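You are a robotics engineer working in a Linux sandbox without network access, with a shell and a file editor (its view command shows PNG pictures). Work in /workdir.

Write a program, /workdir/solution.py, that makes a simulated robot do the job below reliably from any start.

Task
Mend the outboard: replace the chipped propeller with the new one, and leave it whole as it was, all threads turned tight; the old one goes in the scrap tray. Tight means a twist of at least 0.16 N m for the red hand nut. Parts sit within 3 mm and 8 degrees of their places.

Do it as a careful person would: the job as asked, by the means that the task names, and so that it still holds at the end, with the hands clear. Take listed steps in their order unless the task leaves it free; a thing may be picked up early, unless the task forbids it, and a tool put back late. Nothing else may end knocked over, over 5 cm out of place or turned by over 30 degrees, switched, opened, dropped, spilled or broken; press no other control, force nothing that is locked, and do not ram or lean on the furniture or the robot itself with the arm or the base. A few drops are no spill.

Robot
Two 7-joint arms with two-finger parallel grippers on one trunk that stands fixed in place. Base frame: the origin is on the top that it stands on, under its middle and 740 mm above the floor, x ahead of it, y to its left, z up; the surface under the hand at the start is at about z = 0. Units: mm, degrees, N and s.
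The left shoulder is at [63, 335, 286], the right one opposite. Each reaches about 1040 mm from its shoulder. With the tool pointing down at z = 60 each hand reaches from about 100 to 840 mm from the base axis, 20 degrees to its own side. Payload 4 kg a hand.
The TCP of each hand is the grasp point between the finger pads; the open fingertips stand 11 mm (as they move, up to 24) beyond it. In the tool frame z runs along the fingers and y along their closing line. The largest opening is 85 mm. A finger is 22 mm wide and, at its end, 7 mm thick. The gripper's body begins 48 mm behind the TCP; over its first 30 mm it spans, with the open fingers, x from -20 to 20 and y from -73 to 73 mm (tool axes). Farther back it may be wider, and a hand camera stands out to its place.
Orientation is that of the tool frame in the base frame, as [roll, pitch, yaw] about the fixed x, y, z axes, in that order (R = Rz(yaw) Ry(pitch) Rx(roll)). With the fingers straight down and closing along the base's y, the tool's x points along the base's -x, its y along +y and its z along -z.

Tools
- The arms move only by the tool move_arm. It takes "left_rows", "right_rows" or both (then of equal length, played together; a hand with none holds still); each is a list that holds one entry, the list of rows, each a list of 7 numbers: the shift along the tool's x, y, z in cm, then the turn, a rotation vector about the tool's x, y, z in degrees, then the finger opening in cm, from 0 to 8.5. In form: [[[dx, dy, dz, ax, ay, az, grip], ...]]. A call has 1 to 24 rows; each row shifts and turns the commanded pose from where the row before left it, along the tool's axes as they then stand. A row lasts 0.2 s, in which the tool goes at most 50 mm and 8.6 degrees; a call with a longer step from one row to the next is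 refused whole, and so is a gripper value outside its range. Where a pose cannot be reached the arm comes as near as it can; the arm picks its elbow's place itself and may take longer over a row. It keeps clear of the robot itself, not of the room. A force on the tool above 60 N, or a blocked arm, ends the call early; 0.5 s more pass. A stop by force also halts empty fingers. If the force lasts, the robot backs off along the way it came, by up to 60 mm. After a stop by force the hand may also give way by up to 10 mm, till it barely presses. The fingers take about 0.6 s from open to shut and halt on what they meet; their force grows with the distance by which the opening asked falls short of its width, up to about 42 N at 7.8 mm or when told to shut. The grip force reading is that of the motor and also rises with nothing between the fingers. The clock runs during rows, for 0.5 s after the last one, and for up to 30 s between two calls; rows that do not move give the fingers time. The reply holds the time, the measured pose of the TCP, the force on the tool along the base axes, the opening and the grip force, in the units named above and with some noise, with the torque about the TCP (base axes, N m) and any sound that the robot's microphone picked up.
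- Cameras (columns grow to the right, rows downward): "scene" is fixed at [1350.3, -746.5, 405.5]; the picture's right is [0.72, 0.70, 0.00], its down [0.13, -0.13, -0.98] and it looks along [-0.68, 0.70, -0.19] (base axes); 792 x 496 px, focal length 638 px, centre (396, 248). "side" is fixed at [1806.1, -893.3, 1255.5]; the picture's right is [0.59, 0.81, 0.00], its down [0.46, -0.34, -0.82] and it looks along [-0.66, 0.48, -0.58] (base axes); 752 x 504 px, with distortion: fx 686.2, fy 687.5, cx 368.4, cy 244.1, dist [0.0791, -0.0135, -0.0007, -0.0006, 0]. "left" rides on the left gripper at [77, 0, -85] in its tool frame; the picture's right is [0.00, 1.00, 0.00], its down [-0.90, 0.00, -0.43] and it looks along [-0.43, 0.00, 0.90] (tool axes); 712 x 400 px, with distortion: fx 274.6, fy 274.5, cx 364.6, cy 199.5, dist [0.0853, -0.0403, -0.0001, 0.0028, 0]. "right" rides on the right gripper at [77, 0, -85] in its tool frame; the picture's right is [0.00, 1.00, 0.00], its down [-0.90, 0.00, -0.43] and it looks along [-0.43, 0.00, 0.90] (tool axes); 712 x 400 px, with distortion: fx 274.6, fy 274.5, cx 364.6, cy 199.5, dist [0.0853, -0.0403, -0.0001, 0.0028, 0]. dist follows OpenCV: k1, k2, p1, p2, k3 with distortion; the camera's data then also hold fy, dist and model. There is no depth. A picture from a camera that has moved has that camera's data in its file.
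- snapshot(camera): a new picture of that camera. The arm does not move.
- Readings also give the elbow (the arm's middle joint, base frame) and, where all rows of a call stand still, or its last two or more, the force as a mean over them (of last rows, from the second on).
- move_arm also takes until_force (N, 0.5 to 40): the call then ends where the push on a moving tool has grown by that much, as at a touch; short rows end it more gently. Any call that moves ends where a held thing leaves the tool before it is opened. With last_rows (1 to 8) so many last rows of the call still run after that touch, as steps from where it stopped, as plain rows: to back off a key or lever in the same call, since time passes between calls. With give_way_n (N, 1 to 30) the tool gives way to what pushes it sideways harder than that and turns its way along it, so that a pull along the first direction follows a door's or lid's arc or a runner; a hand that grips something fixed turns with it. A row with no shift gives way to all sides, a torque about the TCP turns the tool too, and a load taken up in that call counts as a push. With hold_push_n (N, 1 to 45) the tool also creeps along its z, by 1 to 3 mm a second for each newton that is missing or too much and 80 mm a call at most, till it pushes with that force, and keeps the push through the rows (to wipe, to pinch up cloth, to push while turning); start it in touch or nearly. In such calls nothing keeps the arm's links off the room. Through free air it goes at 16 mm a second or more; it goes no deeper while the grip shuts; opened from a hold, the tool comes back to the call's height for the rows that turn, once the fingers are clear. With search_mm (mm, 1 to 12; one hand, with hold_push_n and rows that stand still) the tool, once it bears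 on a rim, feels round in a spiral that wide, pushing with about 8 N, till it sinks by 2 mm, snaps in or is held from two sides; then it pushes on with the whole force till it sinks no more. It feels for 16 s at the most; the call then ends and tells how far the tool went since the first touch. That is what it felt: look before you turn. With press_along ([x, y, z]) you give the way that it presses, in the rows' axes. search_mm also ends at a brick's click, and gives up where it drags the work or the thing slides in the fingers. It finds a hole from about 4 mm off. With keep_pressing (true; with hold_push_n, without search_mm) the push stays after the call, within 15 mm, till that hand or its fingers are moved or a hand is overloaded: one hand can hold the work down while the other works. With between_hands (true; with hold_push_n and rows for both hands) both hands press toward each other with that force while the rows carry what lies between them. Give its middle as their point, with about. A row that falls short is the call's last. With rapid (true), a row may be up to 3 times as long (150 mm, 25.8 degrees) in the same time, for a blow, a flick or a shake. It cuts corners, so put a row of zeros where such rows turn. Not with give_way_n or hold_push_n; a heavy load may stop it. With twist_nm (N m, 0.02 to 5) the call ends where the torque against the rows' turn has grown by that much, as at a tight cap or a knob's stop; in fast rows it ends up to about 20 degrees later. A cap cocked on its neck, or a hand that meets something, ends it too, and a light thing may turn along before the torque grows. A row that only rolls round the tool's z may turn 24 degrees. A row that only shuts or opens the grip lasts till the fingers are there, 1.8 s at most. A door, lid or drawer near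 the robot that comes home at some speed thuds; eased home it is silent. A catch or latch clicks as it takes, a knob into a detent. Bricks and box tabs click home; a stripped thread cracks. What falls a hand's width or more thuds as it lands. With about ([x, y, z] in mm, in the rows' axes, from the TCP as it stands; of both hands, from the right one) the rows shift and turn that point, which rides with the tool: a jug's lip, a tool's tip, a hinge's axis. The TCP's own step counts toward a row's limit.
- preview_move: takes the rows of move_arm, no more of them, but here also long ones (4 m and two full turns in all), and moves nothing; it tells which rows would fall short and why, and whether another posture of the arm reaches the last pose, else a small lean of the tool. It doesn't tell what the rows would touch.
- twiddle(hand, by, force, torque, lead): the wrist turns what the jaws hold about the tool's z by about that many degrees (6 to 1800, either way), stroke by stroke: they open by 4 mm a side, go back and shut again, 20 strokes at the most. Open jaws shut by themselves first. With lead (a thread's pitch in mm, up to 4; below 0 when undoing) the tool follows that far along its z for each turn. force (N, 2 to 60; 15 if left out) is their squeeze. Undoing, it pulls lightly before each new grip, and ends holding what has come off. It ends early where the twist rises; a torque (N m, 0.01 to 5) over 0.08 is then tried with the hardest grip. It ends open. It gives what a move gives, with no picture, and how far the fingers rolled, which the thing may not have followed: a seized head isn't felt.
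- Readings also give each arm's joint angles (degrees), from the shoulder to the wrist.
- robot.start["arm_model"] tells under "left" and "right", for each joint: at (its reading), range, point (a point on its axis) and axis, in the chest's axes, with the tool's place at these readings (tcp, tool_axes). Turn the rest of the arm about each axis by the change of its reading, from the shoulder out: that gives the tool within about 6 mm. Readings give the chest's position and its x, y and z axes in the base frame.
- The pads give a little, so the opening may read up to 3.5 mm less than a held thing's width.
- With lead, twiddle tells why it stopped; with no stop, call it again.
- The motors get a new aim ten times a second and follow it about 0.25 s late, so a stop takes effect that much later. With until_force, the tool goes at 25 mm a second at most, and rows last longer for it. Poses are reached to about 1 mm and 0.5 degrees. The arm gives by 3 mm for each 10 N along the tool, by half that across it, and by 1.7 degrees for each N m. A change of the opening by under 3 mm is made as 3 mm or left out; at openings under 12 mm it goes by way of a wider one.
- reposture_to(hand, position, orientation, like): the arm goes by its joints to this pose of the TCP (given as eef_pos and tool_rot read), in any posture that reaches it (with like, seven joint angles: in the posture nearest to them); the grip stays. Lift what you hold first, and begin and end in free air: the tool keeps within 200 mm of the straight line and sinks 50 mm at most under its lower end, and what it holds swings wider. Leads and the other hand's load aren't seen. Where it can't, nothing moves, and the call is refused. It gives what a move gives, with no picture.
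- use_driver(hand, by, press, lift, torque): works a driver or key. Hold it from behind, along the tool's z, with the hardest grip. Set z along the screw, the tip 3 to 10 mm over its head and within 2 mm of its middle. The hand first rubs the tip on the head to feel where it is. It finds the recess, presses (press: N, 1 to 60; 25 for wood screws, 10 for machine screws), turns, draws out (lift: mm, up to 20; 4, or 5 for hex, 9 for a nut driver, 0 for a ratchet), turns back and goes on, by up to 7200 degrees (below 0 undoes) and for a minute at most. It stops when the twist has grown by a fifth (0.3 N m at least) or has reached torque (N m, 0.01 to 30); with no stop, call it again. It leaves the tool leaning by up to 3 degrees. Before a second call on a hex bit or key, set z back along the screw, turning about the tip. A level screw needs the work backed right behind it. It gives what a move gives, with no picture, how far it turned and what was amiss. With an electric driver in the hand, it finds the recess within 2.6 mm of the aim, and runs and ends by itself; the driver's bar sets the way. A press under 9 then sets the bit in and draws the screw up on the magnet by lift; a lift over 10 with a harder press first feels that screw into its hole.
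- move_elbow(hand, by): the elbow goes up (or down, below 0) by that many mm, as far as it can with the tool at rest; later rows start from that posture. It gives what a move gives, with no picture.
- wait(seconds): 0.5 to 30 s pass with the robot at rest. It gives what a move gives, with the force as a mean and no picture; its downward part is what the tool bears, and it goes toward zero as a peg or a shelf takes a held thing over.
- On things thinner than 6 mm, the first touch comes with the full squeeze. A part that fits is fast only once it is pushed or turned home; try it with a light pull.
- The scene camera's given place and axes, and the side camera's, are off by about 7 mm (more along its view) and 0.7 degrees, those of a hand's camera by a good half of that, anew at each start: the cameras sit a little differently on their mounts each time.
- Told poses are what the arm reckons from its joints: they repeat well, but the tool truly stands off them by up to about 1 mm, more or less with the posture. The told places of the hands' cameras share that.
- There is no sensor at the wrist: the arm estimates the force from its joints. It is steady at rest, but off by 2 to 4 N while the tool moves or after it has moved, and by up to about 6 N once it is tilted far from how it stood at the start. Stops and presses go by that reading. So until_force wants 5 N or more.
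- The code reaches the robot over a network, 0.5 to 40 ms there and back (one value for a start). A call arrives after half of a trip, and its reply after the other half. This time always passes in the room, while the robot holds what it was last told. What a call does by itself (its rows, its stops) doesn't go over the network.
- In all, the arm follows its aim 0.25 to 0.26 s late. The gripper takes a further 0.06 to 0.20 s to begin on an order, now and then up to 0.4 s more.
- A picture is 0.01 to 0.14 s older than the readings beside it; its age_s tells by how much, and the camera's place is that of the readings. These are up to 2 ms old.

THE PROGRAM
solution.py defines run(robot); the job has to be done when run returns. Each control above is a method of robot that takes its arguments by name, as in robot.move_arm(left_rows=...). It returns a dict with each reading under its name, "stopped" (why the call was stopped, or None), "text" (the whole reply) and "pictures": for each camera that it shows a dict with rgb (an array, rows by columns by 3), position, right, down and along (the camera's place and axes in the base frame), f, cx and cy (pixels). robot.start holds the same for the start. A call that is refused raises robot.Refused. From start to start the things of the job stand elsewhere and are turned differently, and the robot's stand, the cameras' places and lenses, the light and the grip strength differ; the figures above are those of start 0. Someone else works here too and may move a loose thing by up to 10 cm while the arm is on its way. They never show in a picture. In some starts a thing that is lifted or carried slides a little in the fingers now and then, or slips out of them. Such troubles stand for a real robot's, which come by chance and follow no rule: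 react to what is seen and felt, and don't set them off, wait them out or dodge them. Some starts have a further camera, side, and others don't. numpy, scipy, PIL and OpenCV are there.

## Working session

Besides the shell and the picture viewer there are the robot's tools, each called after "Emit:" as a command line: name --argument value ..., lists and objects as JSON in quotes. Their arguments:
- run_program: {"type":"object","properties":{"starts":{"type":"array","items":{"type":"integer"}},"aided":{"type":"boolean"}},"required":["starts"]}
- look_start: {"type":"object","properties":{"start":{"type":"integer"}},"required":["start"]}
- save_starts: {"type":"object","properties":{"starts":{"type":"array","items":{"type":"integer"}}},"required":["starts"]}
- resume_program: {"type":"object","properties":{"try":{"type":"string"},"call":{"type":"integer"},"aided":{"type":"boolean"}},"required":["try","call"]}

Start 0 reads:
time_s: 0.0
left_eef_pos: [339.7, 161.7, 443.4]
left_tool_rot: [-180.0, 0.0, -180.0]
left_contact_force: [0.0, 0.0, 0.0]
left_wrist_torque: [0.0, 0.0, 0.0]
left_finger_gap: 85.2
left_gripper_force: 0.1
left_joint angles: [30.0, 2.1, -0.8, 79.3, 0.0, 98.5, 149.1]
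left_elbow: [76.0, 327.0, 705.9]
right_eef_pos: [343.5, -153.3, 473.7]
right_tool_rot: [-180.0, 0.0, 180.0]
right_contact_force: [0.1, -0.2, -0.1]
right_wrist_torque: [0.03, 0.01, 0.0]
right_finger_gap: 85.2
right_gripper_force: 0.0
right_joint angles: [31.5, 4.1, -0.2, 71.6, 0.0, 104.4, 148.3]
right_elbow: [87.9, -319.2, 705.7]
chest position: [0.2, -0.0, 285.8]
chest axes: [[1.0, 0.0, 0.0], [0.0, 1.0, 0.0], [0.0, 0.0, 1.0]]
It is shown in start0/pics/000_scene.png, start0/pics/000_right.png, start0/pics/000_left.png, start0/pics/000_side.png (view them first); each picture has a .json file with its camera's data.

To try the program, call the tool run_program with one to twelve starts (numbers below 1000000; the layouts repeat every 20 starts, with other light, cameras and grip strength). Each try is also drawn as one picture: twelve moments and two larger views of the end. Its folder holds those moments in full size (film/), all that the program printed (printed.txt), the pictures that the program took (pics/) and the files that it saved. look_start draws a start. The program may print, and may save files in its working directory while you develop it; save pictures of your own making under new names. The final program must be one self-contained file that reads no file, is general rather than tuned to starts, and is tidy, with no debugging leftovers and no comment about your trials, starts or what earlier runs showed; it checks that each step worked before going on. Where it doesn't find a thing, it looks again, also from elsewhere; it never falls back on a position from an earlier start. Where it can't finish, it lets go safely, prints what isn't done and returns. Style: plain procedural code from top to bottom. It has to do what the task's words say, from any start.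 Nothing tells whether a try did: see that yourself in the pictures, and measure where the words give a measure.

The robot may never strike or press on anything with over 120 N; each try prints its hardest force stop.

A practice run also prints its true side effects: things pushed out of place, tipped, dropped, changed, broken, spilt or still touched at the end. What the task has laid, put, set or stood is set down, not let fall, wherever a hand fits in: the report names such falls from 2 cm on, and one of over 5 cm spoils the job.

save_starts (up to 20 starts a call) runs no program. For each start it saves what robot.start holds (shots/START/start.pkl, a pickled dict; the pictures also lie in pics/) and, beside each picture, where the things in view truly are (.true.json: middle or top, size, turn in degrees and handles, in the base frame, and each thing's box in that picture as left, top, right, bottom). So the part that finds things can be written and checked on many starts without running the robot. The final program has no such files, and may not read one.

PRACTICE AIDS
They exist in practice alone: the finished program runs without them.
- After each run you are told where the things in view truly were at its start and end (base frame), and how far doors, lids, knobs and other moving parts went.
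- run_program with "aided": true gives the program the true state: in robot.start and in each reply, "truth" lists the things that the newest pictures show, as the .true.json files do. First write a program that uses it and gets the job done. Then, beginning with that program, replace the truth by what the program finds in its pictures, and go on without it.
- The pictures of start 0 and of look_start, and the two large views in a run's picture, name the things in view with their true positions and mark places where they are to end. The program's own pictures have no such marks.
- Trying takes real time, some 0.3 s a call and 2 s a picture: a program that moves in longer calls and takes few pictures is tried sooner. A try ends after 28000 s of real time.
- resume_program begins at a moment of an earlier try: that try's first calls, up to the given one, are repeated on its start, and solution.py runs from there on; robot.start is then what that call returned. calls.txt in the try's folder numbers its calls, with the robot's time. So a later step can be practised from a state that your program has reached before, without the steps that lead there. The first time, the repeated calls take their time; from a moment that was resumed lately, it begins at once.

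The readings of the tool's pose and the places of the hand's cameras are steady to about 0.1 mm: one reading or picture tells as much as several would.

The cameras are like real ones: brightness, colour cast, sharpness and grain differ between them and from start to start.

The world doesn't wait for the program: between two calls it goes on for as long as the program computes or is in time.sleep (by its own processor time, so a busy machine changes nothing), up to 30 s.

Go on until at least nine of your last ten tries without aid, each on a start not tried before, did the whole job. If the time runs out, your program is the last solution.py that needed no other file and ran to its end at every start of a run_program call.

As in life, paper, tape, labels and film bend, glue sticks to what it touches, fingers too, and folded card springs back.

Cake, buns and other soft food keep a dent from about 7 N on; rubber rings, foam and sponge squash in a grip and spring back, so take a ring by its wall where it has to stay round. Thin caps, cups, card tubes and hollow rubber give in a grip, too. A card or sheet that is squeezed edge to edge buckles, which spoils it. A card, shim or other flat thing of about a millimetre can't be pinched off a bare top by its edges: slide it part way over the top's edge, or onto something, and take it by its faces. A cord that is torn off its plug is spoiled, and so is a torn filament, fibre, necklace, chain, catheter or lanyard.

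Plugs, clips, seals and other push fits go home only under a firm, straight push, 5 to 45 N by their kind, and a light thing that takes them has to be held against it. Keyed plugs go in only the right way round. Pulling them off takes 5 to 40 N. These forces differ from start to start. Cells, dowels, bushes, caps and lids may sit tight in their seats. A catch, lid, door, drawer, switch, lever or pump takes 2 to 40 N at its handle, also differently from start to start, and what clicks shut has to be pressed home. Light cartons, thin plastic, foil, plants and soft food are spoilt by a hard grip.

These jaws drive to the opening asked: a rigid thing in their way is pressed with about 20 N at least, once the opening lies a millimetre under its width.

```bash
cd /workdir; ls -laR . | head -50; cat start0/pics/*.json | head -200; nproc; free -g; python3 --version
```

```text
.:
total 16
drwxr-xr-x  4 agent agent 4096 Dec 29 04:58 .
drwxr-xr-x 22 root  root  4096 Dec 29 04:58 ..
drwxr-xr-x  2 agent agent 4096 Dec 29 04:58 pics
drwxr-xr-x  3 agent agent 4096 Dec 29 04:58 start0

./pics:
total 8
drwxr-xr-x 2 agent agent 4096 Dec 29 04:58 .
drwxr-xr-x 4 agent agent 4096 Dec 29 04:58 ..

./start0:
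total 12
drwxr-xr-x 3 agent agent 4096 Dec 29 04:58 .
drwxr-xr-x 4 agent agent 4096 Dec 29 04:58 ..
drwxr-xr-x 2 agent agent 4096 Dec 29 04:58 pics

./start0/pics:
total 2056
drwxr-xr-x 2 agent agent   4096 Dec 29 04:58 .
drwxr-xr-x 3 agent agent   4096 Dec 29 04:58 ..
-rw-r--r-- 1 agent agent    266 Jan  1  1970 000_left.json
-rw-r--r-- 1 agent agent 399533 Jan  1  1970 000_left.png
-rw-r--r-- 1 agent agent    274 Jan  1  1970 000_right.json
-rw-r--r-- 1 agent agent 330680 Jan  1  1970 000_right.png
-rw-r--r-- 1 agent agent    194 Jan  1  1970 000_scene.json
-rw-r--r-- 1 agent agent 690895 Jan  1  1970 000_scene.png
-rw-r--r-- 1 agent agent    277 Jan  1  1970 000_side.json
-rw-r--r-- 1 agent agent 652454 Jan  1  1970 000_side.png
{"position": [262.9, 162.3, 528.0], "right": [0.0002, 1.0, -0.0004], "down": [0.903, 0.0, 0.4297], "along": [0.4297, -0.0004, -0.903], "f": 274.6, "cx": 364.6, "cy": 199.5, "fy": 274.5, "dist": [0.0853, -0.0403, -0.0001, 0.0028, 0], "model": "radial", "age_s": 0.02}{"position": [267.0, -153.2, 557.5], "right": [0.0007, 1.0, -0.0001], "down": [0.9033, -0.0006, 0.4291], "along": [0.4291, -0.0004, -0.9033], "f": 274.6, "cx": 364.6, "cy": 199.5, "fy": 274.5, "dist": [0.0853, -0.0403, -0.0001, 0.0028, 0], "model": "radial", "age_s": 0.034}{"position": [1350.3, -746.5, 405.5], "right": [0.7176, 0.6964, 0.0], "down": [0.1302, -0.1342, -0.9824], "along": [-0.6842, 0.705, -0.187], "f": 637.6, "cx": 396.0, "cy": 248.0, "age_s": 0.096}{"position": [1806.1, -893.3, 1255.5], "right": [0.5927, 0.8054, 0.0], "down": [0.4645, -0.3419, -0.8169], "along": [-0.6579, 0.4842, -0.5767], "f": 686.2, "cx": 368.4, "cy": 244.1, "fy": 687.5, "dist": [0.0791, -0.0135, -0.0007, -0.0006, 0], "model": "radial", "age_s": 0.069}2
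               total        used        free      shared  buff/cache   available
Mem:               3           0           3           0           0           3
Swap:              0           0           0
Python 3.13.15
```

View /workdir/start0/pics/000_scene.png

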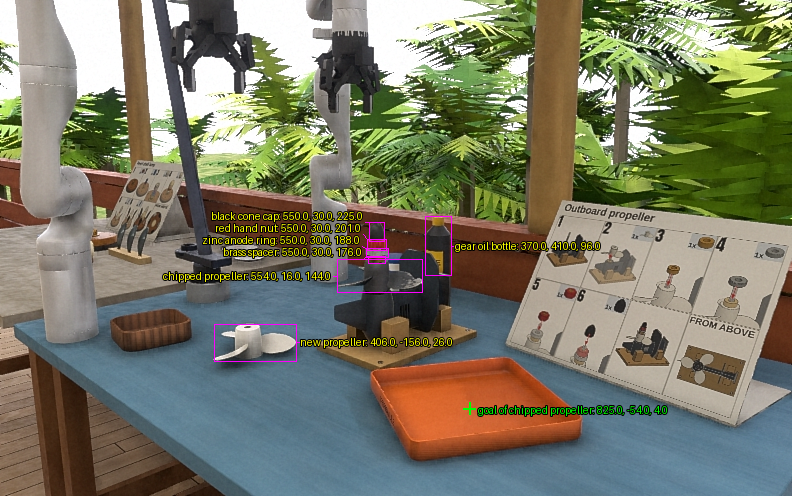

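View /workdir/start0/pics/000_right.png

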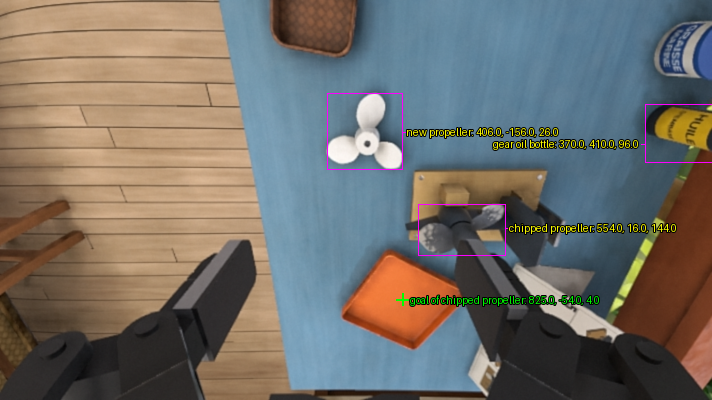

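View /workdir/start0/pics/000_left.png

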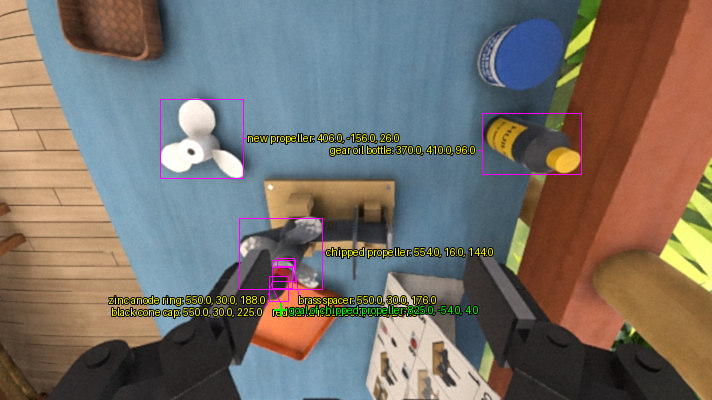

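View /workdir/start0/pics/000_side.png

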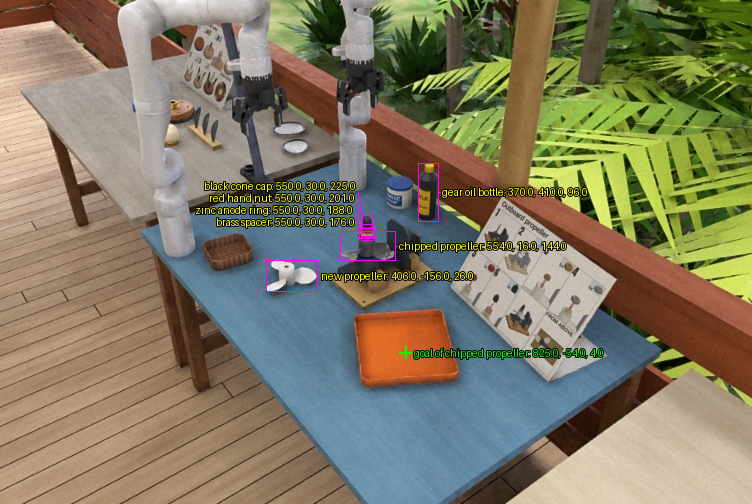

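Emit:
save_starts --starts '[0,1,2,3,4,5,6,7,8,9,10,11,12,13,14,15,16,17,18,19]'

```text
shots/0: start.pkl, pics/000_scene.true.json, pics/000_right.true.json, pics/000_left.true.json, pics/000_side.true.json
shots/1: start.pkl, pics/000_scene.true.json, pics/000_right.true.json, pics/000_left.true.json, pics/000_side.true.json
shots/2: start.pkl, pics/000_scene.true.json, pics/000_right.true.json, pics/000_left.true.json, pics/000_side.true.json
shots/3: start.pkl, pics/000_scene.true.json, pics/000_right.true.json, pics/000_left.true.json, pics/000_side.true.json
shots/4: start.pkl, pics/000_scene.true.json, pics/000_right.true.json, pics/000_left.true.json, pics/000_side.true.json
shots/5: start.pkl, pics/000_scene.true.json, pics/000_right.true.json, pics/000_left.true.json, pics/000_side.true.json
shots/6: start.pkl, pics/000_scene.true.json, pics/000_right.true.json, pics/000_left.true.json, pics/000_side.true.json
shots/7: start.pkl, pics/000_scene.true.json, pics/000_right.true.json, pics/000_left.true.json, pics/000_side.true.json
shots/8: start.pkl, pics/000_scene.true.json, pics/000_right.true.json, pics/000_left.true.json, pics/000_side.true.json
shots/9: start.pkl, pics/000_scene.true.json, pics/000_right.true.json, pics/000_left.true.json, pics/000_side.true.json
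shots/10: start.pkl, pics/000_scene.true.json, pics/000_right.true.json, pics/000_left.true.json, pics/000_side.true.json
shots/11: start.pkl, pics/000_scene.true.json, pics/000_right.true.json, pics/000_left.true.json, pics/000_side.true.json
shots/12: start.pkl, pics/000_scene.true.json, pics/000_right.true.json, pics/000_left.true.json, pics/000_side.true.json
shots/13: start.pkl, pics/000_scene.true.json, pics/000_right.true.json, pics/000_left.true.json, pics/000_side.true.json
shots/14: start.pkl, pics/000_scene.true.json, pics/000_right.true.json, pics/000_left.true.json, pics/000_side.true.json
shots/15: start.pkl, pics/000_scene.true.json, pics/000_right.true.json, pics/000_left.true.json, pics/000_side.true.json
shots/16: start.pkl, pics/000_scene.true.json, pics/000_right.true.json, pics/000_left.true.json, pics/000_side.true.json
shots/17: start.pkl, pics/000_scene.true.json, pics/000_right.true.json, pics/000_left.true.json, pics/000_side.true.json
shots/18: start.pkl, pics/000_scene.true.json, pics/000_right.true.json, pics/000_left.true.json, pics/000_side.true.json
shots/19: start.pkl, pics/000_scene.true.json, pics/000_right.true.json, pics/000_left.true.json, pics/000_side.true.json
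```

```bash
cd /workdir; ls shots/0/pics; for f in shots/0/pics/*true.json; do echo $f; cat $f; echo; done; python3 -c "
import pickle
d=pickle.load(open('shots/0/start.pkl','rb'))
for k,v in d.items():
    if k=='pictures':
        for c,p in v.items(): print(c,{a:(b if a!='rgb' else b.shape) for a,b in p.items()})
    else: print(k,repr(v))
"
```

```text
000_left.json
000_left.png
000_left.true.json
000_right.json
000_right.png
000_right.true.json
000_scene.json
000_scene.png
000_scene.true.json
000_side.json
000_side.png
000_side.true.json
shots/0/pics/000_left.true.json
{"time_s": 0.0, "things": [{"name": "new propeller", "centre": [406.0, -156.0, 26.0], "size": [150.0, 140.0, 52.0], "yaw": 26.0, "tilt": 0, "foot_top_z": [0.0, 52.0], "handles": [[396.0, -145.0, 44.0]], "box": [160, 99, 243, 178]}, {"name": "brass spacer", "centre": [550.0, 30.0, 176.0], "size": [30.0, 30.0, 12.0], "yaw": 0.0, "tilt": 0, "foot_top_z": [170.0, 182.0], "box": [277, 258, 294, 266]}, {"name": "zinc anode ring", "centre": [550.0, 30.0, 188.0], "size": [39.0, 39.0, 11.0], "yaw": 0.0, "tilt": 0, "foot_top_z": [182.0, 193.0], "box": [272, 260, 295, 281]}, {"name": "red hand nut", "centre": [550.0, 30.0, 201.0], "size": [34.0, 34.0, 16.0], "yaw": 0.0, "tilt": 0, "foot_top_z": [193.0, 209.0], "box": [272, 267, 292, 288]}, {"name": "black cone cap", "centre": [550.0, 30.0, 225.0], "size": [28.0, 28.0, 30.0], "yaw": 0.0, "tilt": 0, "foot_top_z": [210.0, 240.0], "box": [269, 276, 288, 301]}, {"name": "chipped propeller", "centre": [554.0, 16.0, 144.0], "size": [150.0, 140.0, 52.0], "yaw": 0.0, "tilt": 0, "foot_top_z": [118.0, 170.0], "handles": [[550.0, 30.0, 162.0]], "box": [239, 218, 322, 289]}, {"name": "scrap tray", "top": [825.0, -54.0, 4.0], "size": [234.0, 234.0], "yaw": -31.0}, {"name":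 "gear oil bottle", "centre": [370.0, 410.0, 96.0], "size": [60.0, 60.0, 192.0], "yaw": 0.0, "tilt": 0, "foot_top_z": [0.0, 192.0], "box": [482, 113, 581, 174]}]}
shots/0/pics/000_right.true.json
{"time_s": 0.0, "things": [{"name": "new propeller", "centre": [406.0, -156.0, 26.0], "size": [150.0, 140.0, 52.0], "yaw": 26.0, "tilt": 0, "foot_top_z": [0.0, 52.0], "handles": [[396.0, -145.0, 44.0]], "box": [327, 93, 402, 169]}, {"name": "brass spacer", "centre": [550.0, 30.0, 176.0], "size": [30.0, 30.0, 12.0], "yaw": 0.0, "tilt": 0, "foot_top_z": [170.0, 182.0]}, {"name": "zinc anode ring", "centre": [550.0, 30.0, 188.0], "size": [39.0, 39.0, 11.0], "yaw": 0.0, "tilt": 0, "foot_top_z": [182.0, 193.0]}, {"name": "red hand nut", "centre": [550.0, 30.0, 201.0], "size": [34.0, 34.0, 16.0], "yaw": 0.0, "tilt": 0, "foot_top_z": [193.0, 209.0]}, {"name": "black cone cap", "centre": [550.0, 30.0, 225.0], "size": [28.0, 28.0, 30.0], "yaw": 0.0, "tilt": 0, "foot_top_z": [210.0, 240.0]}, {"name": "chipped propeller", "centre": [554.0, 16.0, 144.0], "size": [150.0, 140.0, 52.0], "yaw": 0.0, "tilt": 0, "foot_top_z": [118.0, 170.0], "handles": [[550.0, 30.0, 162.0]], "box": [418, 204, 505, 255]}, {"name": "scrap tray", "top": [825.0, -54.0, 4.0], "size": [234.0, 234.0], "yaw": -31.0}, {"name": "gear oil bottle", "centre": [370.0, 410.0, 96.0], "size": [60.0, 60.0, 192.0], "yaw": 0.0, "tilt": 0, "foot_top_z": [0.0, 192.0], "box": [645, 104, 783, 162]}]}
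shots/0/pics/000_scene.true.json
{"time_s": 0.0, "things": [{"name": "new propeller", "centre": [406.0, -156.0, 26.0], "size": [150.0, 140.0, 52.0], "yaw": 26.0, "tilt": 0, "foot_top_z": [0.0, 52.0], "handles": [[396.0, -145.0, 44.0]], "box": [214, 324, 296, 361]}, {"name": "brass spacer", "centre": [550.0, 30.0, 176.0], "size": [30.0, 30.0, 12.0], "yaw": 0.0, "tilt": 0, "foot_top_z": [170.0, 182.0], "box": [368, 256, 385, 263]}, {"name": "zinc anode ring", "centre": [550.0, 30.0, 188.0], "size": [39.0, 39.0, 11.0], "yaw": 0.0, "tilt": 0, "foot_top_z": [182.0, 193.0], "box": [366, 248, 388, 257]}, {"name": "red hand nut", "centre": [550.0, 30.0, 201.0], "size": [34.0, 34.0, 16.0], "yaw": 0.0, "tilt": 0, "foot_top_z": [193.0, 209.0], "box": [367, 239, 386, 250]}, {"name": "black cone cap", "centre": [550.0, 30.0, 225.0], "size": [28.0, 28.0, 30.0], "yaw": 0.0, "tilt": 0, "foot_top_z": [210.0, 240.0], "box": [369, 222, 384, 241]}, {"name": "chipped propeller", "centre": [554.0, 16.0, 144.0], "size": [150.0, 140.0, 52.0], "yaw": 0.0, "tilt": 0, "foot_top_z": [118.0, 170.0], "handles": [[550.0, 30.0, 162.0]], "box": [337, 259, 422, 292]}, {"name": "scrap tray", "top": [825.0, -54.0, 4.0], "size": [234.0, 234.0], "yaw": -31.0}, {"name": "gear oil bottle", "centre": [370.0, 410.0, 96.0], "size": [60.0, 60.0, 192.0], "yaw": 0.0, "tilt": 0, "foot_top_z": [0.0, 192.0], "box": [425, 216, 451, 275]}]}
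shots/0/pics/000_side.true.json
{"time_s": 0.0, "things": [{"name": "new propeller", "centre": [406.0, -156.0, 26.0], "size": [150.0, 140.0, 52.0], "yaw": 26.0, "tilt": 0, "foot_top_z": [0.0, 52.0], "handles": [[396.0, -145.0, 44.0]], "box": [266, 260, 317, 291]}, {"name": "brass spacer", "centre": [550.0, 30.0, 176.0], "size": [30.0, 30.0, 12.0], "yaw": 0.0, "tilt": 0, "foot_top_z": [170.0, 182.0], "box": [361, 236, 373, 240]}, {"name": "zinc anode ring", "centre": [550.0, 30.0, 188.0], "size": [39.0, 39.0, 11.0], "yaw": 0.0, "tilt": 0, "foot_top_z": [182.0, 193.0], "box": [359, 228, 374, 238]}, {"name": "red hand nut", "centre": [550.0, 30.0, 201.0], "size": [34.0, 34.0, 16.0], "yaw": 0.0, "tilt": 0, "foot_top_z": [193.0, 209.0], "box": [361, 224, 373, 233]}, {"name": "black cone cap", "centre": [550.0, 30.0, 225.0], "size": [28.0, 28.0, 30.0], "yaw": 0.0, "tilt": 0, "foot_top_z": [210.0, 240.0], "box": [362, 215, 372, 228]}, {"name": "chipped propeller", "centre": [554.0, 16.0, 144.0], "size": [150.0, 140.0, 52.0], "yaw": 0.0, "tilt": 0, "foot_top_z": [118.0, 170.0], "handles": [[550.0, 30.0, 162.0]], "box": [340, 231, 395, 260]}, {"name": "scrap tray", "top": [825.0, -54.0, 4.0], "size": [234.0, 234.0], "yaw": -31.0}, {"name": "gear oil bottle", "centre": [370.0, 410.0, 96.0], "size": [60.0, 60.0, 192.0], "yaw": 0.0, "tilt": 0, "foot_top_z": [0.0, 192.0], "box": [418, 163, 438, 221]}]}
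stopped None
text 'time_s: 0.0\nleft_eef_pos: [339.7, 161.7, 443.4]\nleft_tool_rot: [-180.0, 0.0, -180.0]\nleft_contact_force: [0.0, 0.0, 0.0]\nleft_wrist_torque: [0.0, 0.0, 0.0]\nleft_finger_gap: 85.2\nleft_gripper_force: 0.1\nleft_joint angles: [30.0, 2.1, -0.8, 79.3, 0.0, 98.5, 149.1]\nleft_elbow: [76.0, 327.0, 705.9]\nright_eef_pos: [343.5, -153.3, 473.7]\nright_tool_rot: [-180.0, 0.0, 180.0]\nright_contact_force: [0.1, -0.2, -0.1]\nright_wrist_torque: [0.03, 0.01, 0.0]\nright_finger_gap: 85.2\nright_gripper_force: 0.0\nright_joint angles: [31.5, 4.1, -0.2, 71.6, 0.0, 104.4, 148.3]\nright_elbow: [87.9, -319.2, 705.7]\nchest position: [0.2, -0.0, 285.8]\nchest axes: [[1.0, 0.0, 0.0], [0.0, 1.0, 0.0], [0.0, 0.0, 1.0]]'
time_s 0.0
left_eef_pos [339.7, 161.7, 443.4]
left_tool_rot [-180.0, 0.0, -180.0]
left_contact_force [0.0, 0.0, 0.0]
left_wrist_torque [0.0, 0.0, 0.0]
left_finger_gap 85.2
left_gripper_force 0.1
left_joint angles [30.0, 2.1, -0.8, 79.3, 0.0, 98.5, 149.1]
left_elbow [76.0, 327.0, 705.9]
right_eef_pos [343.5, -153.3, 473.7]
right_tool_rot [-180.0, 0.0, 180.0]
right_contact_force [0.1, -0.2, -0.1]
right_wrist_torque [0.03, 0.01, 0.0]
right_finger_gap 85.2
right_gripper_force 0.0
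right_joint angles [31.5, 4.1, -0.2, 71.6, 0.0, 104.4, 148.3]
right_elbow [87.9, -319.2, 705.7]
chest position [0.2, -0.0, 285.8]
chest axes [[1.0, 0.0, 0.0], [0.0, 1.0, 0.0], [0.0, 0.0, 1.0]]
scene {'position': array([1350.3, -746.5,  405.5]), 'right': array([0.7176, 0.6964, 0.    ]), 'down': array([ 0.1302, -0.1342, -0.9824]), 'along': array([-0.6842,  0.705 , -0.187 ]), 'f': 637.6, 'cx': 396.0, 'cy': 248.0, 'age_s': 0.096, 'rgb': (496, 792, 3)}
right {'position': array([ 267. , -153.2,  557.5]), 'right': array([ 7.e-04,  1.e+00, -1.e-04]), 'down': array([ 9.033e-01, -6.000e-04,  4.291e-01]), 'along': array([ 4.291e-01, -4.000e-04, -9.033e-01]), 'f': 274.6, 'cx': 364.6, 'cy': 199.5, 'fy': 274.5, 'dist': array([ 0.0853, -0.0403, -0.0001,  0.0028,  0.    ]), 'model': 'radial', 'age_s': 0.034, 'rgb': (400, 712, 3)}
left {'position': array([262.9, 162.3, 528. ]), 'right': array([ 2.e-04,  1.e+00, -4.e-04]), 'down': array([0.903 , 0.    , 0.4297]), 'along': array([ 4.297e-01, -4.000e-04, -9.030e-01]), 'f': 274.6, 'cx': 364.6, 'cy': 199.5, 'fy': 274.5, 'dist': array([ 0.0853, -0.0403, -0.0001,  0.0028,  0.    ]), 'model': 'radial', 'age_s': 0.02, 'rgb': (400, 712, 3)}
side {'position': array([1806.1, -893.3, 1255.5]), 'right': array([0.5927, 0.8054, 0.    ]), 'down': array([ 0.4645, -0.3419, -0.8169]), 'along': array([-0.6579,  0.4842, -0.5767]), 'f': 686.2, 'cx': 368.4, 'cy': 244.1, 'fy': 687.5, 'dist': array([ 0.0791, -0.0135, -0.0007, -0.0006,  0.    ]), 'model': 'radial', 'age_s': 0.069, 'rgb': (504, 752, 3)}
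arm_model {'left': {'at': [30.0, 2.12, -0.84, 79.34, 0.0, 98.51, 149.14], 'range': [[-175.0, 175.0], [-126.0, 126.0], [-175.0, 175.0], [2.0, 145.0], [-175.0, 175.0], [-117.0, 117.0], [-175.0, 175.0]], 'point': [[60.0, 330.0, -128.3], [62.7, 334.7, 0.0], [72.6, 336.3, 210.3], [76.1, 326.9, 420.5], [249.8, 215.8, 451.4], [339.7, 161.9, 467.1], [339.6, 161.7, 299.7]], 'axis': [[0.0, 0.0, -1.0], [0.5, 0.866, 0.0], [0.0321, -0.0185, 0.9993], [0.5126, 0.8586, -0.0005], [0.8491, -0.5069, 0.1484], [0.5126, 0.8586, -0.0006], [0.0001, -0.0007, -1.0]], 'slides': [False, False, False, False, False, False, False], 'tcp': [339.6, 161.6, 157.6], 'tool_axes': [[-1.0, -0.0003, -0.0001], [-0.0003, 1.0, -0.0007], [0.0001, -0.0007, -1.0]]}, 'right': {'at': [31.54, 4.07, -0.18, 71.59, 0.01, 104.39, 148.26], 'range': [[-175.0, 175.0], [-126.0, 126.0], [-175.0, 175.0], [2.0, 145.0], [-175.0, 175.0], [-117.0, 117.0], [-175.0, 175.0]], 'point': [[60.0, -330.0, -128.3], [62.8, -334.6, 0.0], [78.9, -332.2, 209.9], [88.2, -319.0, 419.7], [256.6, -207.4, 471.4], [343.9, -153.3, 497.6], [343.7, -153.2, 330.2]], 'axis': [[0.0, 0.0, 1.0], [-0.5231, 0.8522, 0.0], [-0.0604, -0.0371, -0.9975], [-0.5258, 0.8506, 0.0002], [-0.8241, -0.5094, -0.2477], [-0.5257, 0.8507, 0.0], [0.0007, 0.0004, 1.0]], 'slides': [False, False, False, False, False, False, False], 'tcp': [343.6, -153.3, 188.1], 'tool_axes': [[-1.0, 0.0003, 0.0007], [0.0003, 1.0, -0.0004], [-0.0007, -0.0004, -1.0]]}}
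```

```bash
cd /workdir; python3 -c "
import json,glob,pickle
for s in range(20):
    things={}
    for f in glob.glob(f'shots/{s}/pics/*true.json'):
        d=json.load(open(f))
        for t in (d if isinstance(d,list) else d.get('things',[])):
            things[t.get('name')]=t
    d=pickle.load(open(f'shots/{s}/start.pkl','rb'))
    print('---',s,list(d['pictures']),d['left_eef_pos'],d['right_eef_pos'],d['chest position'])
    for n,t in things.items():
        print('  ',{k:v for k,v in t.items() if k not in('box','box_px')})
" | head -80
```

```text
--- 0 ['scene', 'right', 'left', 'side'] [339.7, 161.7, 443.4] [343.5, -153.3, 473.7] [0.2, -0.0, 285.8]
   {'name': 'new propeller', 'centre': [406.0, -156.0, 26.0], 'size': [150.0, 140.0, 52.0], 'yaw': 26.0, 'tilt': 0, 'foot_top_z': [0.0, 52.0], 'handles': [[396.0, -145.0, 44.0]]}
   {'name': 'brass spacer', 'centre': [550.0, 30.0, 176.0], 'size': [30.0, 30.0, 12.0], 'yaw': 0.0, 'tilt': 0, 'foot_top_z': [170.0, 182.0]}
   {'name': 'zinc anode ring', 'centre': [550.0, 30.0, 188.0], 'size': [39.0, 39.0, 11.0], 'yaw': 0.0, 'tilt': 0, 'foot_top_z': [182.0, 193.0]}
   {'name': 'red hand nut', 'centre': [550.0, 30.0, 201.0], 'size': [34.0, 34.0, 16.0], 'yaw': 0.0, 'tilt': 0, 'foot_top_z': [193.0, 209.0]}
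   {'name': 'black cone cap', 'centre': [550.0, 30.0, 225.0], 'size': [28.0, 28.0, 30.0], 'yaw': 0.0, 'tilt': 0, 'foot_top_z': [210.0, 240.0]}
   {'name': 'chipped propeller', 'centre': [554.0, 16.0, 144.0], 'size': [150.0, 140.0, 52.0], 'yaw': 0.0, 'tilt': 0, 'foot_top_z': [118.0, 170.0], 'handles': [[550.0, 30.0, 162.0]]}
   {'name': 'scrap tray', 'top': [825.0, -54.0, 4.0], 'size': [234.0, 234.0], 'yaw': -31.0}
   {'name': 'gear oil bottle', 'centre': [370.0, 410.0, 96.0], 'size': [60.0, 60.0, 192.0], 'yaw': 0.0, 'tilt': 0, 'foot_top_z': [0.0, 192.0]}
--- 1 ['scene', 'right', 'left', 'side'] [286.5, 243.1, 507.6] [459.1, -26.2, 395.5] [-0.2, 0.0, 285.8]
   {'name': 'new propeller', 'centre': [501.0, 402.0, 26.0], 'size': [150.0, 140.0, 52.0], 'yaw': 45.0, 'tilt': 0, 'foot_top_z': [0.0, 52.0], 'handles': [[489.0, 409.0, 44.0]]}
   {'name': 'brass spacer', 'centre': [330.0, 150.0, 176.0], 'size': [30.0, 30.0, 12.0], 'yaw': -90.0, 'tilt': 0, 'foot_top_z': [170.0, 182.0]}
   {'name': 'zinc anode ring', 'centre': [330.0, 150.0, 188.0], 'size': [39.0, 39.0, 11.0], 'yaw': -90.0, 'tilt': 0, 'foot_top_z': [182.0, 193.0]}
   {'name': 'red hand nut', 'centre': [330.0, 150.0, 201.0], 'size': [34.0, 34.0, 16.0], 'yaw': -90.0, 'tilt': 0, 'foot_top_z': [193.0, 209.0]}
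   {'name': 'black cone cap', 'centre': [330.0, 150.0, 225.0], 'size': [28.0, 28.0, 30.0], 'yaw': -90.0, 'tilt': 0, 'foot_top_z': [210.0, 240.0]}
   {'name': 'chipped propeller', 'centre': [316.0, 146.0, 144.0], 'size': [150.0, 140.0, 52.0], 'yaw': -90.0, 'tilt': 0, 'foot_top_z': [118.0, 170.0], 'handles': [[330.0, 150.0, 162.0]]}
   {'name': 'scrap tray', 'centre': [300.0, -108.0, 15.0], 'size': [240.0, 240.0, 30.0], 'yaw': -83.0, 'tilt': 0, 'foot_top_z': [0.0, 30.0]}
   {'name': 'leaflet', 'centre': [649.0, -117.0, 133.0], 'size': [420.0, 193.0, 265.0], 'yaw': -88.0, 'tilt': 0, 'foot_top_z': [0.0, 265.0]}
--- 2 ['scene', 'right', 'left', 'side'] [348.6, 142.0, 415.5] [340.8, -158.9, 395.1] [-0.1, -0.1, 285.8]
   {'name': 'new propeller', 'centre': [408.0, -108.0, 26.0], 'size': [150.0, 140.0, 52.0], 'yaw': -79.0, 'tilt': 0, 'foot_top_z': [0.0, 52.0], 'handles': [[421.0, -102.0, 44.0]]}
   {'name': 'brass spacer', 'centre': [600.0, -20.0, 176.0], 'size': [30.0, 30.0, 12.0], 'yaw': 0.0, 'tilt': 0, 'foot_top_z': [170.0, 182.0]}
   {'name': 'zinc anode ring', 'centre': [600.0, -20.0, 188.0], 'size': [39.0, 39.0, 11.0], 'yaw': 0.0, 'tilt': 0, 'foot_top_z': [182.0, 193.0]}
   {'name': 'red hand nut', 'centre': [600.0, -20.0, 201.0], 'size': [34.0, 34.0, 16.0], 'yaw': 0.0, 'tilt': 0, 'foot_top_z': [193.0, 209.0]}
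   {'name': 'black cone cap', 'centre': [600.0, -20.0, 225.0], 'size': [28.0, 28.0, 30.0], 'yaw': 0.0, 'tilt': 0, 'foot_top_z': [210.0, 240.0]}
   {'name': 'chipped propeller', 'centre': [604.0, -34.0, 144.0], 'size': [150.0, 140.0, 52.0], 'yaw': 0.0, 'tilt': 0, 'foot_top_z': [118.0, 170.0], 'handles': [[600.0, -20.0, 162.0]]}
   {'name': 'scrap tray', 'top': [848.0, -92.0, 4.0], 'size': [234.0, 234.0], 'yaw': -6.0}
   {'name': 'gear oil bottle', 'centre': [420.0, 360.0, 96.0], 'size': [60.0, 60.0, 192.0], 'yaw': 0.0, 'tilt': 0, 'foot_top_z': [0.0, 192.0]}
   {'name': 'peg basket', 'centre': [240.0, -280.0, 20.0], 'size': [120.0, 130.0, 40.0], 'yaw': -9.0, 'tilt': 0, 'foot_top_z': [0.0, 40.0]}
   {'name': 'marine grease tub', 'centre': [300.0, 340.0, 40.0], 'size': [88.0, 88.0, 80.0], 'yaw': 0.0, 'tilt': 0, 'foot_top_z': [0.0, 80.0]}
--- 3 ['scene', 'right', 'left', 'side'] [317.8, 201.5, 395.2] [364.9, -89.3, 439.7] [0.1, -0.0, 285.9]
   {'name': 'new propeller', 'centre': [204.0, 96.0, 26.0], 'size': [150.0, 140.0, 52.0], 'yaw': 25.0, 'tilt': 0, 'foot_top_z': [0.0, 52.0], 'handles': [[194.0, 107.0, 44.0]]}
   {'name': 'brass spacer', 'centre': [550.0, 30.0, 176.0], 'size': [30.0, 30.0, 12.0], 'yaw': 0.0, 'tilt': 0, 'foot_top_z': [170.0, 182.0]}
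   {'name': 'zinc anode ring', 'centre': [550.0, 30.0, 188.0], 'size': [39.0, 39.0, 11.0], 'yaw': 0.0, 'tilt': 0, 'foot_top_z': [182.0, 193.0]}
   {'name': 'red hand nut', 'centre': [550.0, 30.0, 201.0], 'size': [34.0, 34.0, 16.0], 'yaw': 0.0, 'tilt': 0, 'foot_top_z': [193.0, 209.0]}
   {'name': 'black cone cap', 'centre': [550.0, 30.0, 225.0], 'size': [28.0, 28.0, 30.0], 'yaw': 0.0, 'tilt': 0, 'foot_top_z': [210.0, 240.0]}
   {'name': 'chipped propeller', 'centre': [554.0, 16.0, 144.0], 'size': [150.0, 140.0, 52.0], 'yaw': 0.0, 'tilt': 0, 'foot_top_z': [118.0, 170.0], 'handles': [[550.0, 30.0, 162.0]]}
   {'name': 'scrap tray', 'top': [832.0, 30.0, 4.0], 'size': [234.0, 234.0], 'yaw': -5.0}
   {'name': 'gear oil bottle', 'centre': [370.0, 410.0, 96.0], 'size': [60.0, 60.0, 192.0], 'yaw': 0.0, 'tilt': 0, 'foot_top_z': [0.0, 192.0]}
   {'name': 'marine grease tub', 'centre': [250.0, 390.0, 40.0], 'size': [88.0, 88.0, 80.0], 'yaw': 0.0, 'tilt': 0, 'foot_top_z': [0.0, 80.0]}
--- 4 ['scene', 'right', 'left', 'side'] [261.0, 270.4, 512.6] [459.1, 27.4, 395.5] [0.2, -0.0, 285.9]
   {'name': 'new propeller', 'centre': [247.0, 571.0, 26.0], 'size': [150.0, 140.0, 52.0], 'yaw': -144.0, 'tilt': 0, 'foot_top_z': [0.0, 52.0], 'handles': [[258.0, 562.0, 44.0]]}
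   {'name': 'brass spacer', 'centre': [230.0, 250.0, 176.0], 'size': [30.0, 30.0, 12.0], 'yaw': -90.0, 'tilt': 0, 'foot_top_z': [170.0, 182.0]}
   {'name': 'zinc anode ring', 'centre': [230.0, 250.0, 188.0], 'size': [39.0, 39.0, 11.0], 'yaw': -90.0, 'tilt': 0, 'foot_top_z': [182.0, 193.0]}
   {'name': 'red hand nut', 'centre': [230.0, 250.0, 201.0], 'size': [34.0, 34.0, 16.0], 'yaw': -90.0, 'tilt': 0, 'foot_top_z': [193.0, 209.0]}
   {'name': 'black cone cap', 'centre': [230.0, 250.0, 225.0], 'size': [28.0, 28.0, 30.0], 'yaw': -90.0, 'tilt': 0, 'foot_top_z': [210.0, 240.0]}
   {'name': 'chipped propeller', 'centre': [216.0, 246.0, 144.0], 'size': [150.0, 140.0, 52.0], 'yaw': -90.0, 'tilt': 0, 'foot_top_z': [118.0, 170.0], 'handles': [[230.0, 250.0, 162.0]]}
   {'name': 'scrap tray', 'top': [231.0, 9.0, 4.0], 'size': [234.0, 234.0], 'yaw': -94.0}
   {'name': 'leaflet', 'centre': [545.0, -116.0, 133.0], 'size': [420.0, 193.0, 265.0], 'yaw': -86.0, 'tilt': 0, 'foot_top_z': [0.0, 265.0]}
--- 5 ['scene', 'right', 'left', 'side'] [368.2, 77.9, 395.0] [410.1, -208.6, 395.4] [0.1, -0.0, 285.8]
   {'name': 'new propeller', 'centre': [340.0, -63.0, 26.0], 'size': [150.0, 140.0, 52.0], 'yaw': -108.0, 'tilt': 0, 'foot_top_z': [0.0, 52.0], 'handles': [[354.0, -64.0, 44.0]]}
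   {'name': 'brass spacer', 'centre': [550.0, -70.0, 176.0], 'size': [30.0, 30.0, 12.0], 'yaw': 0.0, 'tilt': 0, 'foot_top_z': [170.0, 182.0]}
   {'name': 'zinc anode ring', 'centre': [550.0, -70.0, 188.0], 'size': [39.0, 39.0, 11.0], 'yaw': 0.0, 'tilt': 0, 'foot_top_z': [182.0, 193.0]}
   {'name': 'red hand nut', 'centre': [550.0, -70.0, 201.0], 'size': [34.0, 34.0, 16.0], 'yaw': 0.0, 'tilt': 0, 'foot_top_z': [193.0, 209.0]}
   {'name': 'black cone cap', 'centre': [550.0, -70.0, 225.0], 'size': [28.0, 28.0, 30.0], 'yaw': 0.0, 'tilt': 0, 'foot_top_z': [210.0, 240.0]}
   {'name': 'chipped propeller', 'centre': [554.0, -84.0, 144.0], 'size': [150.0, 140.0, 52.0], 'yaw': 0.0, 'tilt': 0, 'foot_top_z': [118.0, 170.0], 'handles': [[550.0, -70.0, 162.0]]}
   {'name': 'scrap tray', 'top': [868.0, -115.0, 4.0], 'size': [234.0, 234.0], 'yaw': 32.0}
   {'name': 'gear oil bottle', 'centre': [370.0, 310.0, 96.0], 'size': [60.0, 60.0, 192.0], 'yaw': 0.0, 'tilt': 0, 'foot_top_z': [0.0, 192.0]}
   {'name': 'marine grease tub', 'centre': [250.0, 290.0, 40.0], 'size': [88.0, 88.0, 80.0], 'yaw': 0.0, 'tilt': 0, 'foot_top_z': [0.0, 80.0]}
--- 6 ['scene', 'right', 'left', 'side'] [356.7, 118.8, 395.0] [412.8, -202.7, 395.0] [0.1, -0.2, 285.8]
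   {'name': 'new propeller', 'centre': [250.0, -63.0, 26.0], 'size': [150.0, 140.0, 52.0], 'yaw': -46.0, 'tilt': 0, 'foot_top_z': [0.0, 52.0], 'handles': [[257.0, -51.0, 44.0]]}
   {'name': 'brass spacer', 'centre': [600.0, -70.0, 176.0], 'size': [30.0, 30.0, 12.0], 'yaw': 0.0, 'tilt': 0, 'foot_top_z': [170.0, 182.0]}
   {'name': 'zinc anode ring', 'centre': [600.0, -70.0, 188.0], 'size': [39.0, 39.0, 11.0], 'yaw': 0.0, 'tilt': 0, 'foot_top_z': [182.0, 193.0]}
   {'name': 'red hand nut', 'centre': [600.0, -70.0, 201.0], 'size': [34.0, 34.0, 16.0], 'yaw': 0.0, 'tilt': 0, 'foot_top_z': [193.0, 209.0]}
   {'name': 'black cone cap', 'centre': [600.0, -70.0, 225.0], 'size': [28.0, 28.0, 30.0], 'yaw': 0.0, 'tilt': 0, 'foot_top_z': [210.0, 240.0]}
   {'name': 'chipped propeller', 'centre': [604.0, -84.0, 144.0], 'size': [150.0, 140.0, 52.0], 'yaw': 0.0, 'tilt': 0, 'foot_top_z': [118.0, 170.0], 'handles': [[600.0, -70.0, 162.0]]}
   {'name': 'scrap tray', 'top': [912.0, -170.0, 4.0], 'size': [234.0, 234.0], 'yaw': -1.0}
   {'name': 'gear oil bottle', 'centre': [420.0, 310.0, 96.0], 'size': [60.0, 60.0, 192.0], 'yaw': 0.0, 'tilt': 0, 'foot_top_z': [0.0, 192.0]}
   {'name': 'marine grease tub', 'centre': [300.0, 290.0, 40.0], 'size': [88.0, 88.0, 80.0], 'yaw': 0.0, 'tilt': 0, 'foot_top_z': [0.0, 80.0]}
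   {'name': 'peg basket', 'centre': [240.0, -330.0, 20.0], 'size': [120.0, 130.0, 40.0], 'yaw': -9.0, 'tilt': 0, 'foot_top_z': [0.0, 40.0]}
--- 7 ['scene', 'right', 'left', 'side'] [362.2, 102.4, 395.3] [338.9, -163.6, 416.7] [-0.2, -0.1, 285.8]
   {'name': 'new propeller', 'centre': [405.0, -59.0, 26.0], 'size': [150.0, 140.0, 52.0], 'yaw': -166.0, 'tilt': 0, 'foot_top_z': [0.0, 52.0], 'handles': [[412.0, -72.0, 44.0]]}
   {'name': 'brass spacer', 'centre': [600.0, -20.0, 176.0], 'size': [30.0, 30.0, 12.0], 'yaw': 0.0, 'tilt': 0, 'foot_top_z': [170.0, 182.0]}
   {'name': 'zinc anode ring', 'centre': [600.0, -20.0, 188.0], 'size': [39.0, 39.0, 11.0], 'yaw': 0.0, 'tilt': 0, 'foot_top_z': [182.0, 193.0]}
   {'name': 'red hand nut', 'centre': [600.0, -20.0, 201.0], 'size': [34.0, 34.0, 16.0], 'yaw': 0.0, 'tilt': 0, 'foot_top_z': [193.0, 209.0]}
   {'name': 'black cone cap', 'centre': [600.0, -20.0, 225.0], 'size': [28.0, 28.0, 30.0], 'yaw': 0.0, 'tilt': 0, 'foot_top_z': [210.0, 240.0]}
   {'name': 'chipped propeller', 'centre': [604.0, -34.0, 144.0], 'size': [150.0, 140.0, 52.0], 'yaw': 0.0, 'tilt': 0, 'foot_top_z': [118.0, 170.0], 'handles': [[600.0, -20.0, 162.0]]}
   {'name': 'scrap tray', 'top': [880.0, -99.0, 4.0], 'size': [234.0, 234.0], 'yaw': 20.0}
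   {'name': 'gear oil bottle', 'centre': [420.0, 360.0, 96.0], 'size': [60.0, 60.0, 192.0], 'yaw': 0.0, 'tilt': 0, 'foot_top_z': [0.0, 192.0]}
   {'name': 'marine grease tub', 'centre': [300.0, 340.0, 40.0], 'size': [88.0, 88.0, 80.0], 'yaw': 0.0, 'tilt': 0, 'foot_top_z': [0.0, 80.0]}
   {'name': 'peg basket', 'centre': [240.0, -280.0, 20.0], 'size': [120.0, 130.0, 40.0], 'yaw': -9.0, 'tilt': 0, 'foot_top_z': [0.0, 40.0]}Traceback (most recent call last):
  File "<string>", line 12, in <module>
    print('  ',{k:v for k,v in t.items() if k not in('box','box_px')})
    ~~~~~^^^^^^^^^^^^^^^^^^^^^^^^^^^^^^^^^^^^^^^^^^^^^^^^^^^^^^^^^^^^^
BrokenPipeError: [Errno 32] Broken pipe
```

```bash
cd /workdir; mkdir -p dev; cat > dev/summ.py <<'E'
import json,glob,pickle
for s in range(20):
    things={}
    for f in glob.glob(f'shots/{s}/pics/*true.json'):
        d=json.load(open(f))
        for t in d['things']:
            things[t.get('name')]=t
    d=pickle.load(open(f'shots/{s}/start.pkl','rb'))
    o=f"{s:2d} {''.join(c[:2] for c in d['pictures'])}"
    for n,k in [('shaft','red hand nut'),('new','new propeller'),('tray','scrap tray'),('leaf','leaflet'),('oil','gear oil bottle'),('bask','peg basket'),('tub','marine grease tub')]:
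        t=things.pop(k,None)
        if t:
            p=t['handles'][0] if n=='new' else t.get('centre',t.get('top'))
            o+=f" {n}({p[0]:.0f},{p[1]:.0f},{t['yaw']:.0f})"
    o+=' '+str([k for k in things if k not in('brass spacer','zinc anode ring','black cone cap','chipped propeller')])
    o+=' cam'+str(d['pictures']['scene']['position'].round().tolist())
    print(o)
E
python3 dev/summ.py
python3 -c "
from PIL import Image
for k in range(2):
    W=Image.new('RGB',(3*660,4*413))
    for i in range(10):
        im=Image.open(f'shots/{k*10+i}/pics/000_scene.png').resize((660,413))
        W.paste(im,((i%3)*660,(i//3)*413))
    W.save(f'dev/scenes{k}.png')
"
```

```text
 0 scrilesi shaft(550,30,0) new(396,-145,26) tray(825,-54,-31) oil(370,410,0) [] cam[1350.0, -746.0, 406.0]
 1 scrilesi shaft(330,150,-90) new(489,409,45) tray(300,-108,-83) leaf(649,-117,-88) [] cam[-277.0, -542.0, 574.0]
 2 scrilesi shaft(600,-20,0) new(421,-102,-79) tray(848,-92,-6) oil(420,360,0) bask(240,-280,-9) tub(300,340,0) [] cam[1318.0, -684.0, 516.0]
 3 scrilesi shaft(550,30,0) new(194,107,25) tray(832,30,-5) oil(370,410,0) tub(250,390,0) [] cam[1408.0, -565.0, 422.0]
 4 scrilesi shaft(230,250,-90) new(258,562,-144) tray(231,9,-94) leaf(545,-116,-86) [] cam[-306.0, -1398.0, 804.0]
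 5 scrilesi shaft(550,-70,0) new(354,-64,-108) tray(868,-115,32) oil(370,310,0) tub(250,290,0) [] cam[1427.0, -563.0, 562.0]
 6 scrilesi shaft(600,-70,0) new(257,-51,-46) tray(912,-170,-1) oil(420,310,0) bask(240,-330,-9) tub(300,290,0) [] cam[1580.0, -323.0, 535.0]
 7 scrilesi shaft(600,-20,0) new(412,-72,-166) tray(880,-99,20) oil(420,360,0) bask(240,-280,-9) tub(300,340,0) [] cam[1252.0, -761.0, 624.0]
 8 scrilesi shaft(600,-20,0) new(348,-75,150) tray(820,-121,-15) oil(420,360,0) bask(240,-280,-9) tub(300,340,0) [] cam[1421.0, -724.0, 493.0]
 9 scrilesi shaft(330,150,-90) new(422,435,56) tray(339,-80,-87) leaf(597,-166,-87) [] cam[734.0, 942.0, 493.0]
10 scrilesi shaft(280,100,-90) new(319,307,178) tray(280,-163,-101) leaf(595,-170,-97) [] cam[-32.0, 1232.0, 550.0]
11 scrilesi shaft(600,-20,0) new(238,17,-61) tray(934,-86,33) oil(420,360,0) bask(240,-280,-9) tub(300,340,0) [] cam[1460.0, -564.0, 687.0]
12 scrilesi shaft(600,30,0) new(210,168,-120) tray(862,-62,-14) oil(420,410,0) tub(300,390,0) [] cam[1376.0, -421.0, 604.0]
13 scrilesi shaft(330,250,-90) new(369,460,107) tray(221,-40,-74) leaf(620,-54,-97) [] cam[-607.0, -733.0, 578.0]
14 scrilesi shaft(330,250,-90) new(322,482,-96) tray(254,-75,-112) leaf(559,-127,-89) [] cam[-210.0, 910.0, 598.0]
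15 scrilesi shaft(550,30,0) new(514,-185,-87) tray(843,-23,19) oil(370,410,0) bask(190,-230,-9) [] cam[1796.0, -566.0, 786.0]
16 scrilesi shaft(550,-70,0) new(294,-84,-24) tray(814,-48,21) oil(370,310,0) bask(190,-330,-9) [] cam[1270.0, -687.0, 546.0]
17 scrilesi shaft(600,-70,0) new(423,28,-178) tray(888,-55,-6) oil(420,310,0) bask(240,-330,-9) tub(300,290,0) [] cam[1166.0, -789.0, 549.0]
18 scrilesi shaft(330,150,-90) new(353,460,84) tray(275,-122,-110) leaf(610,-197,-99) [] cam[-54.0, 996.0, 498.0]
19 scrilesi shaft(330,250,-90) new(411,504,-127) tray(239,-39,-65) leaf(671,44,-91) [] cam[-209.0, 1362.0, 564.0]
```

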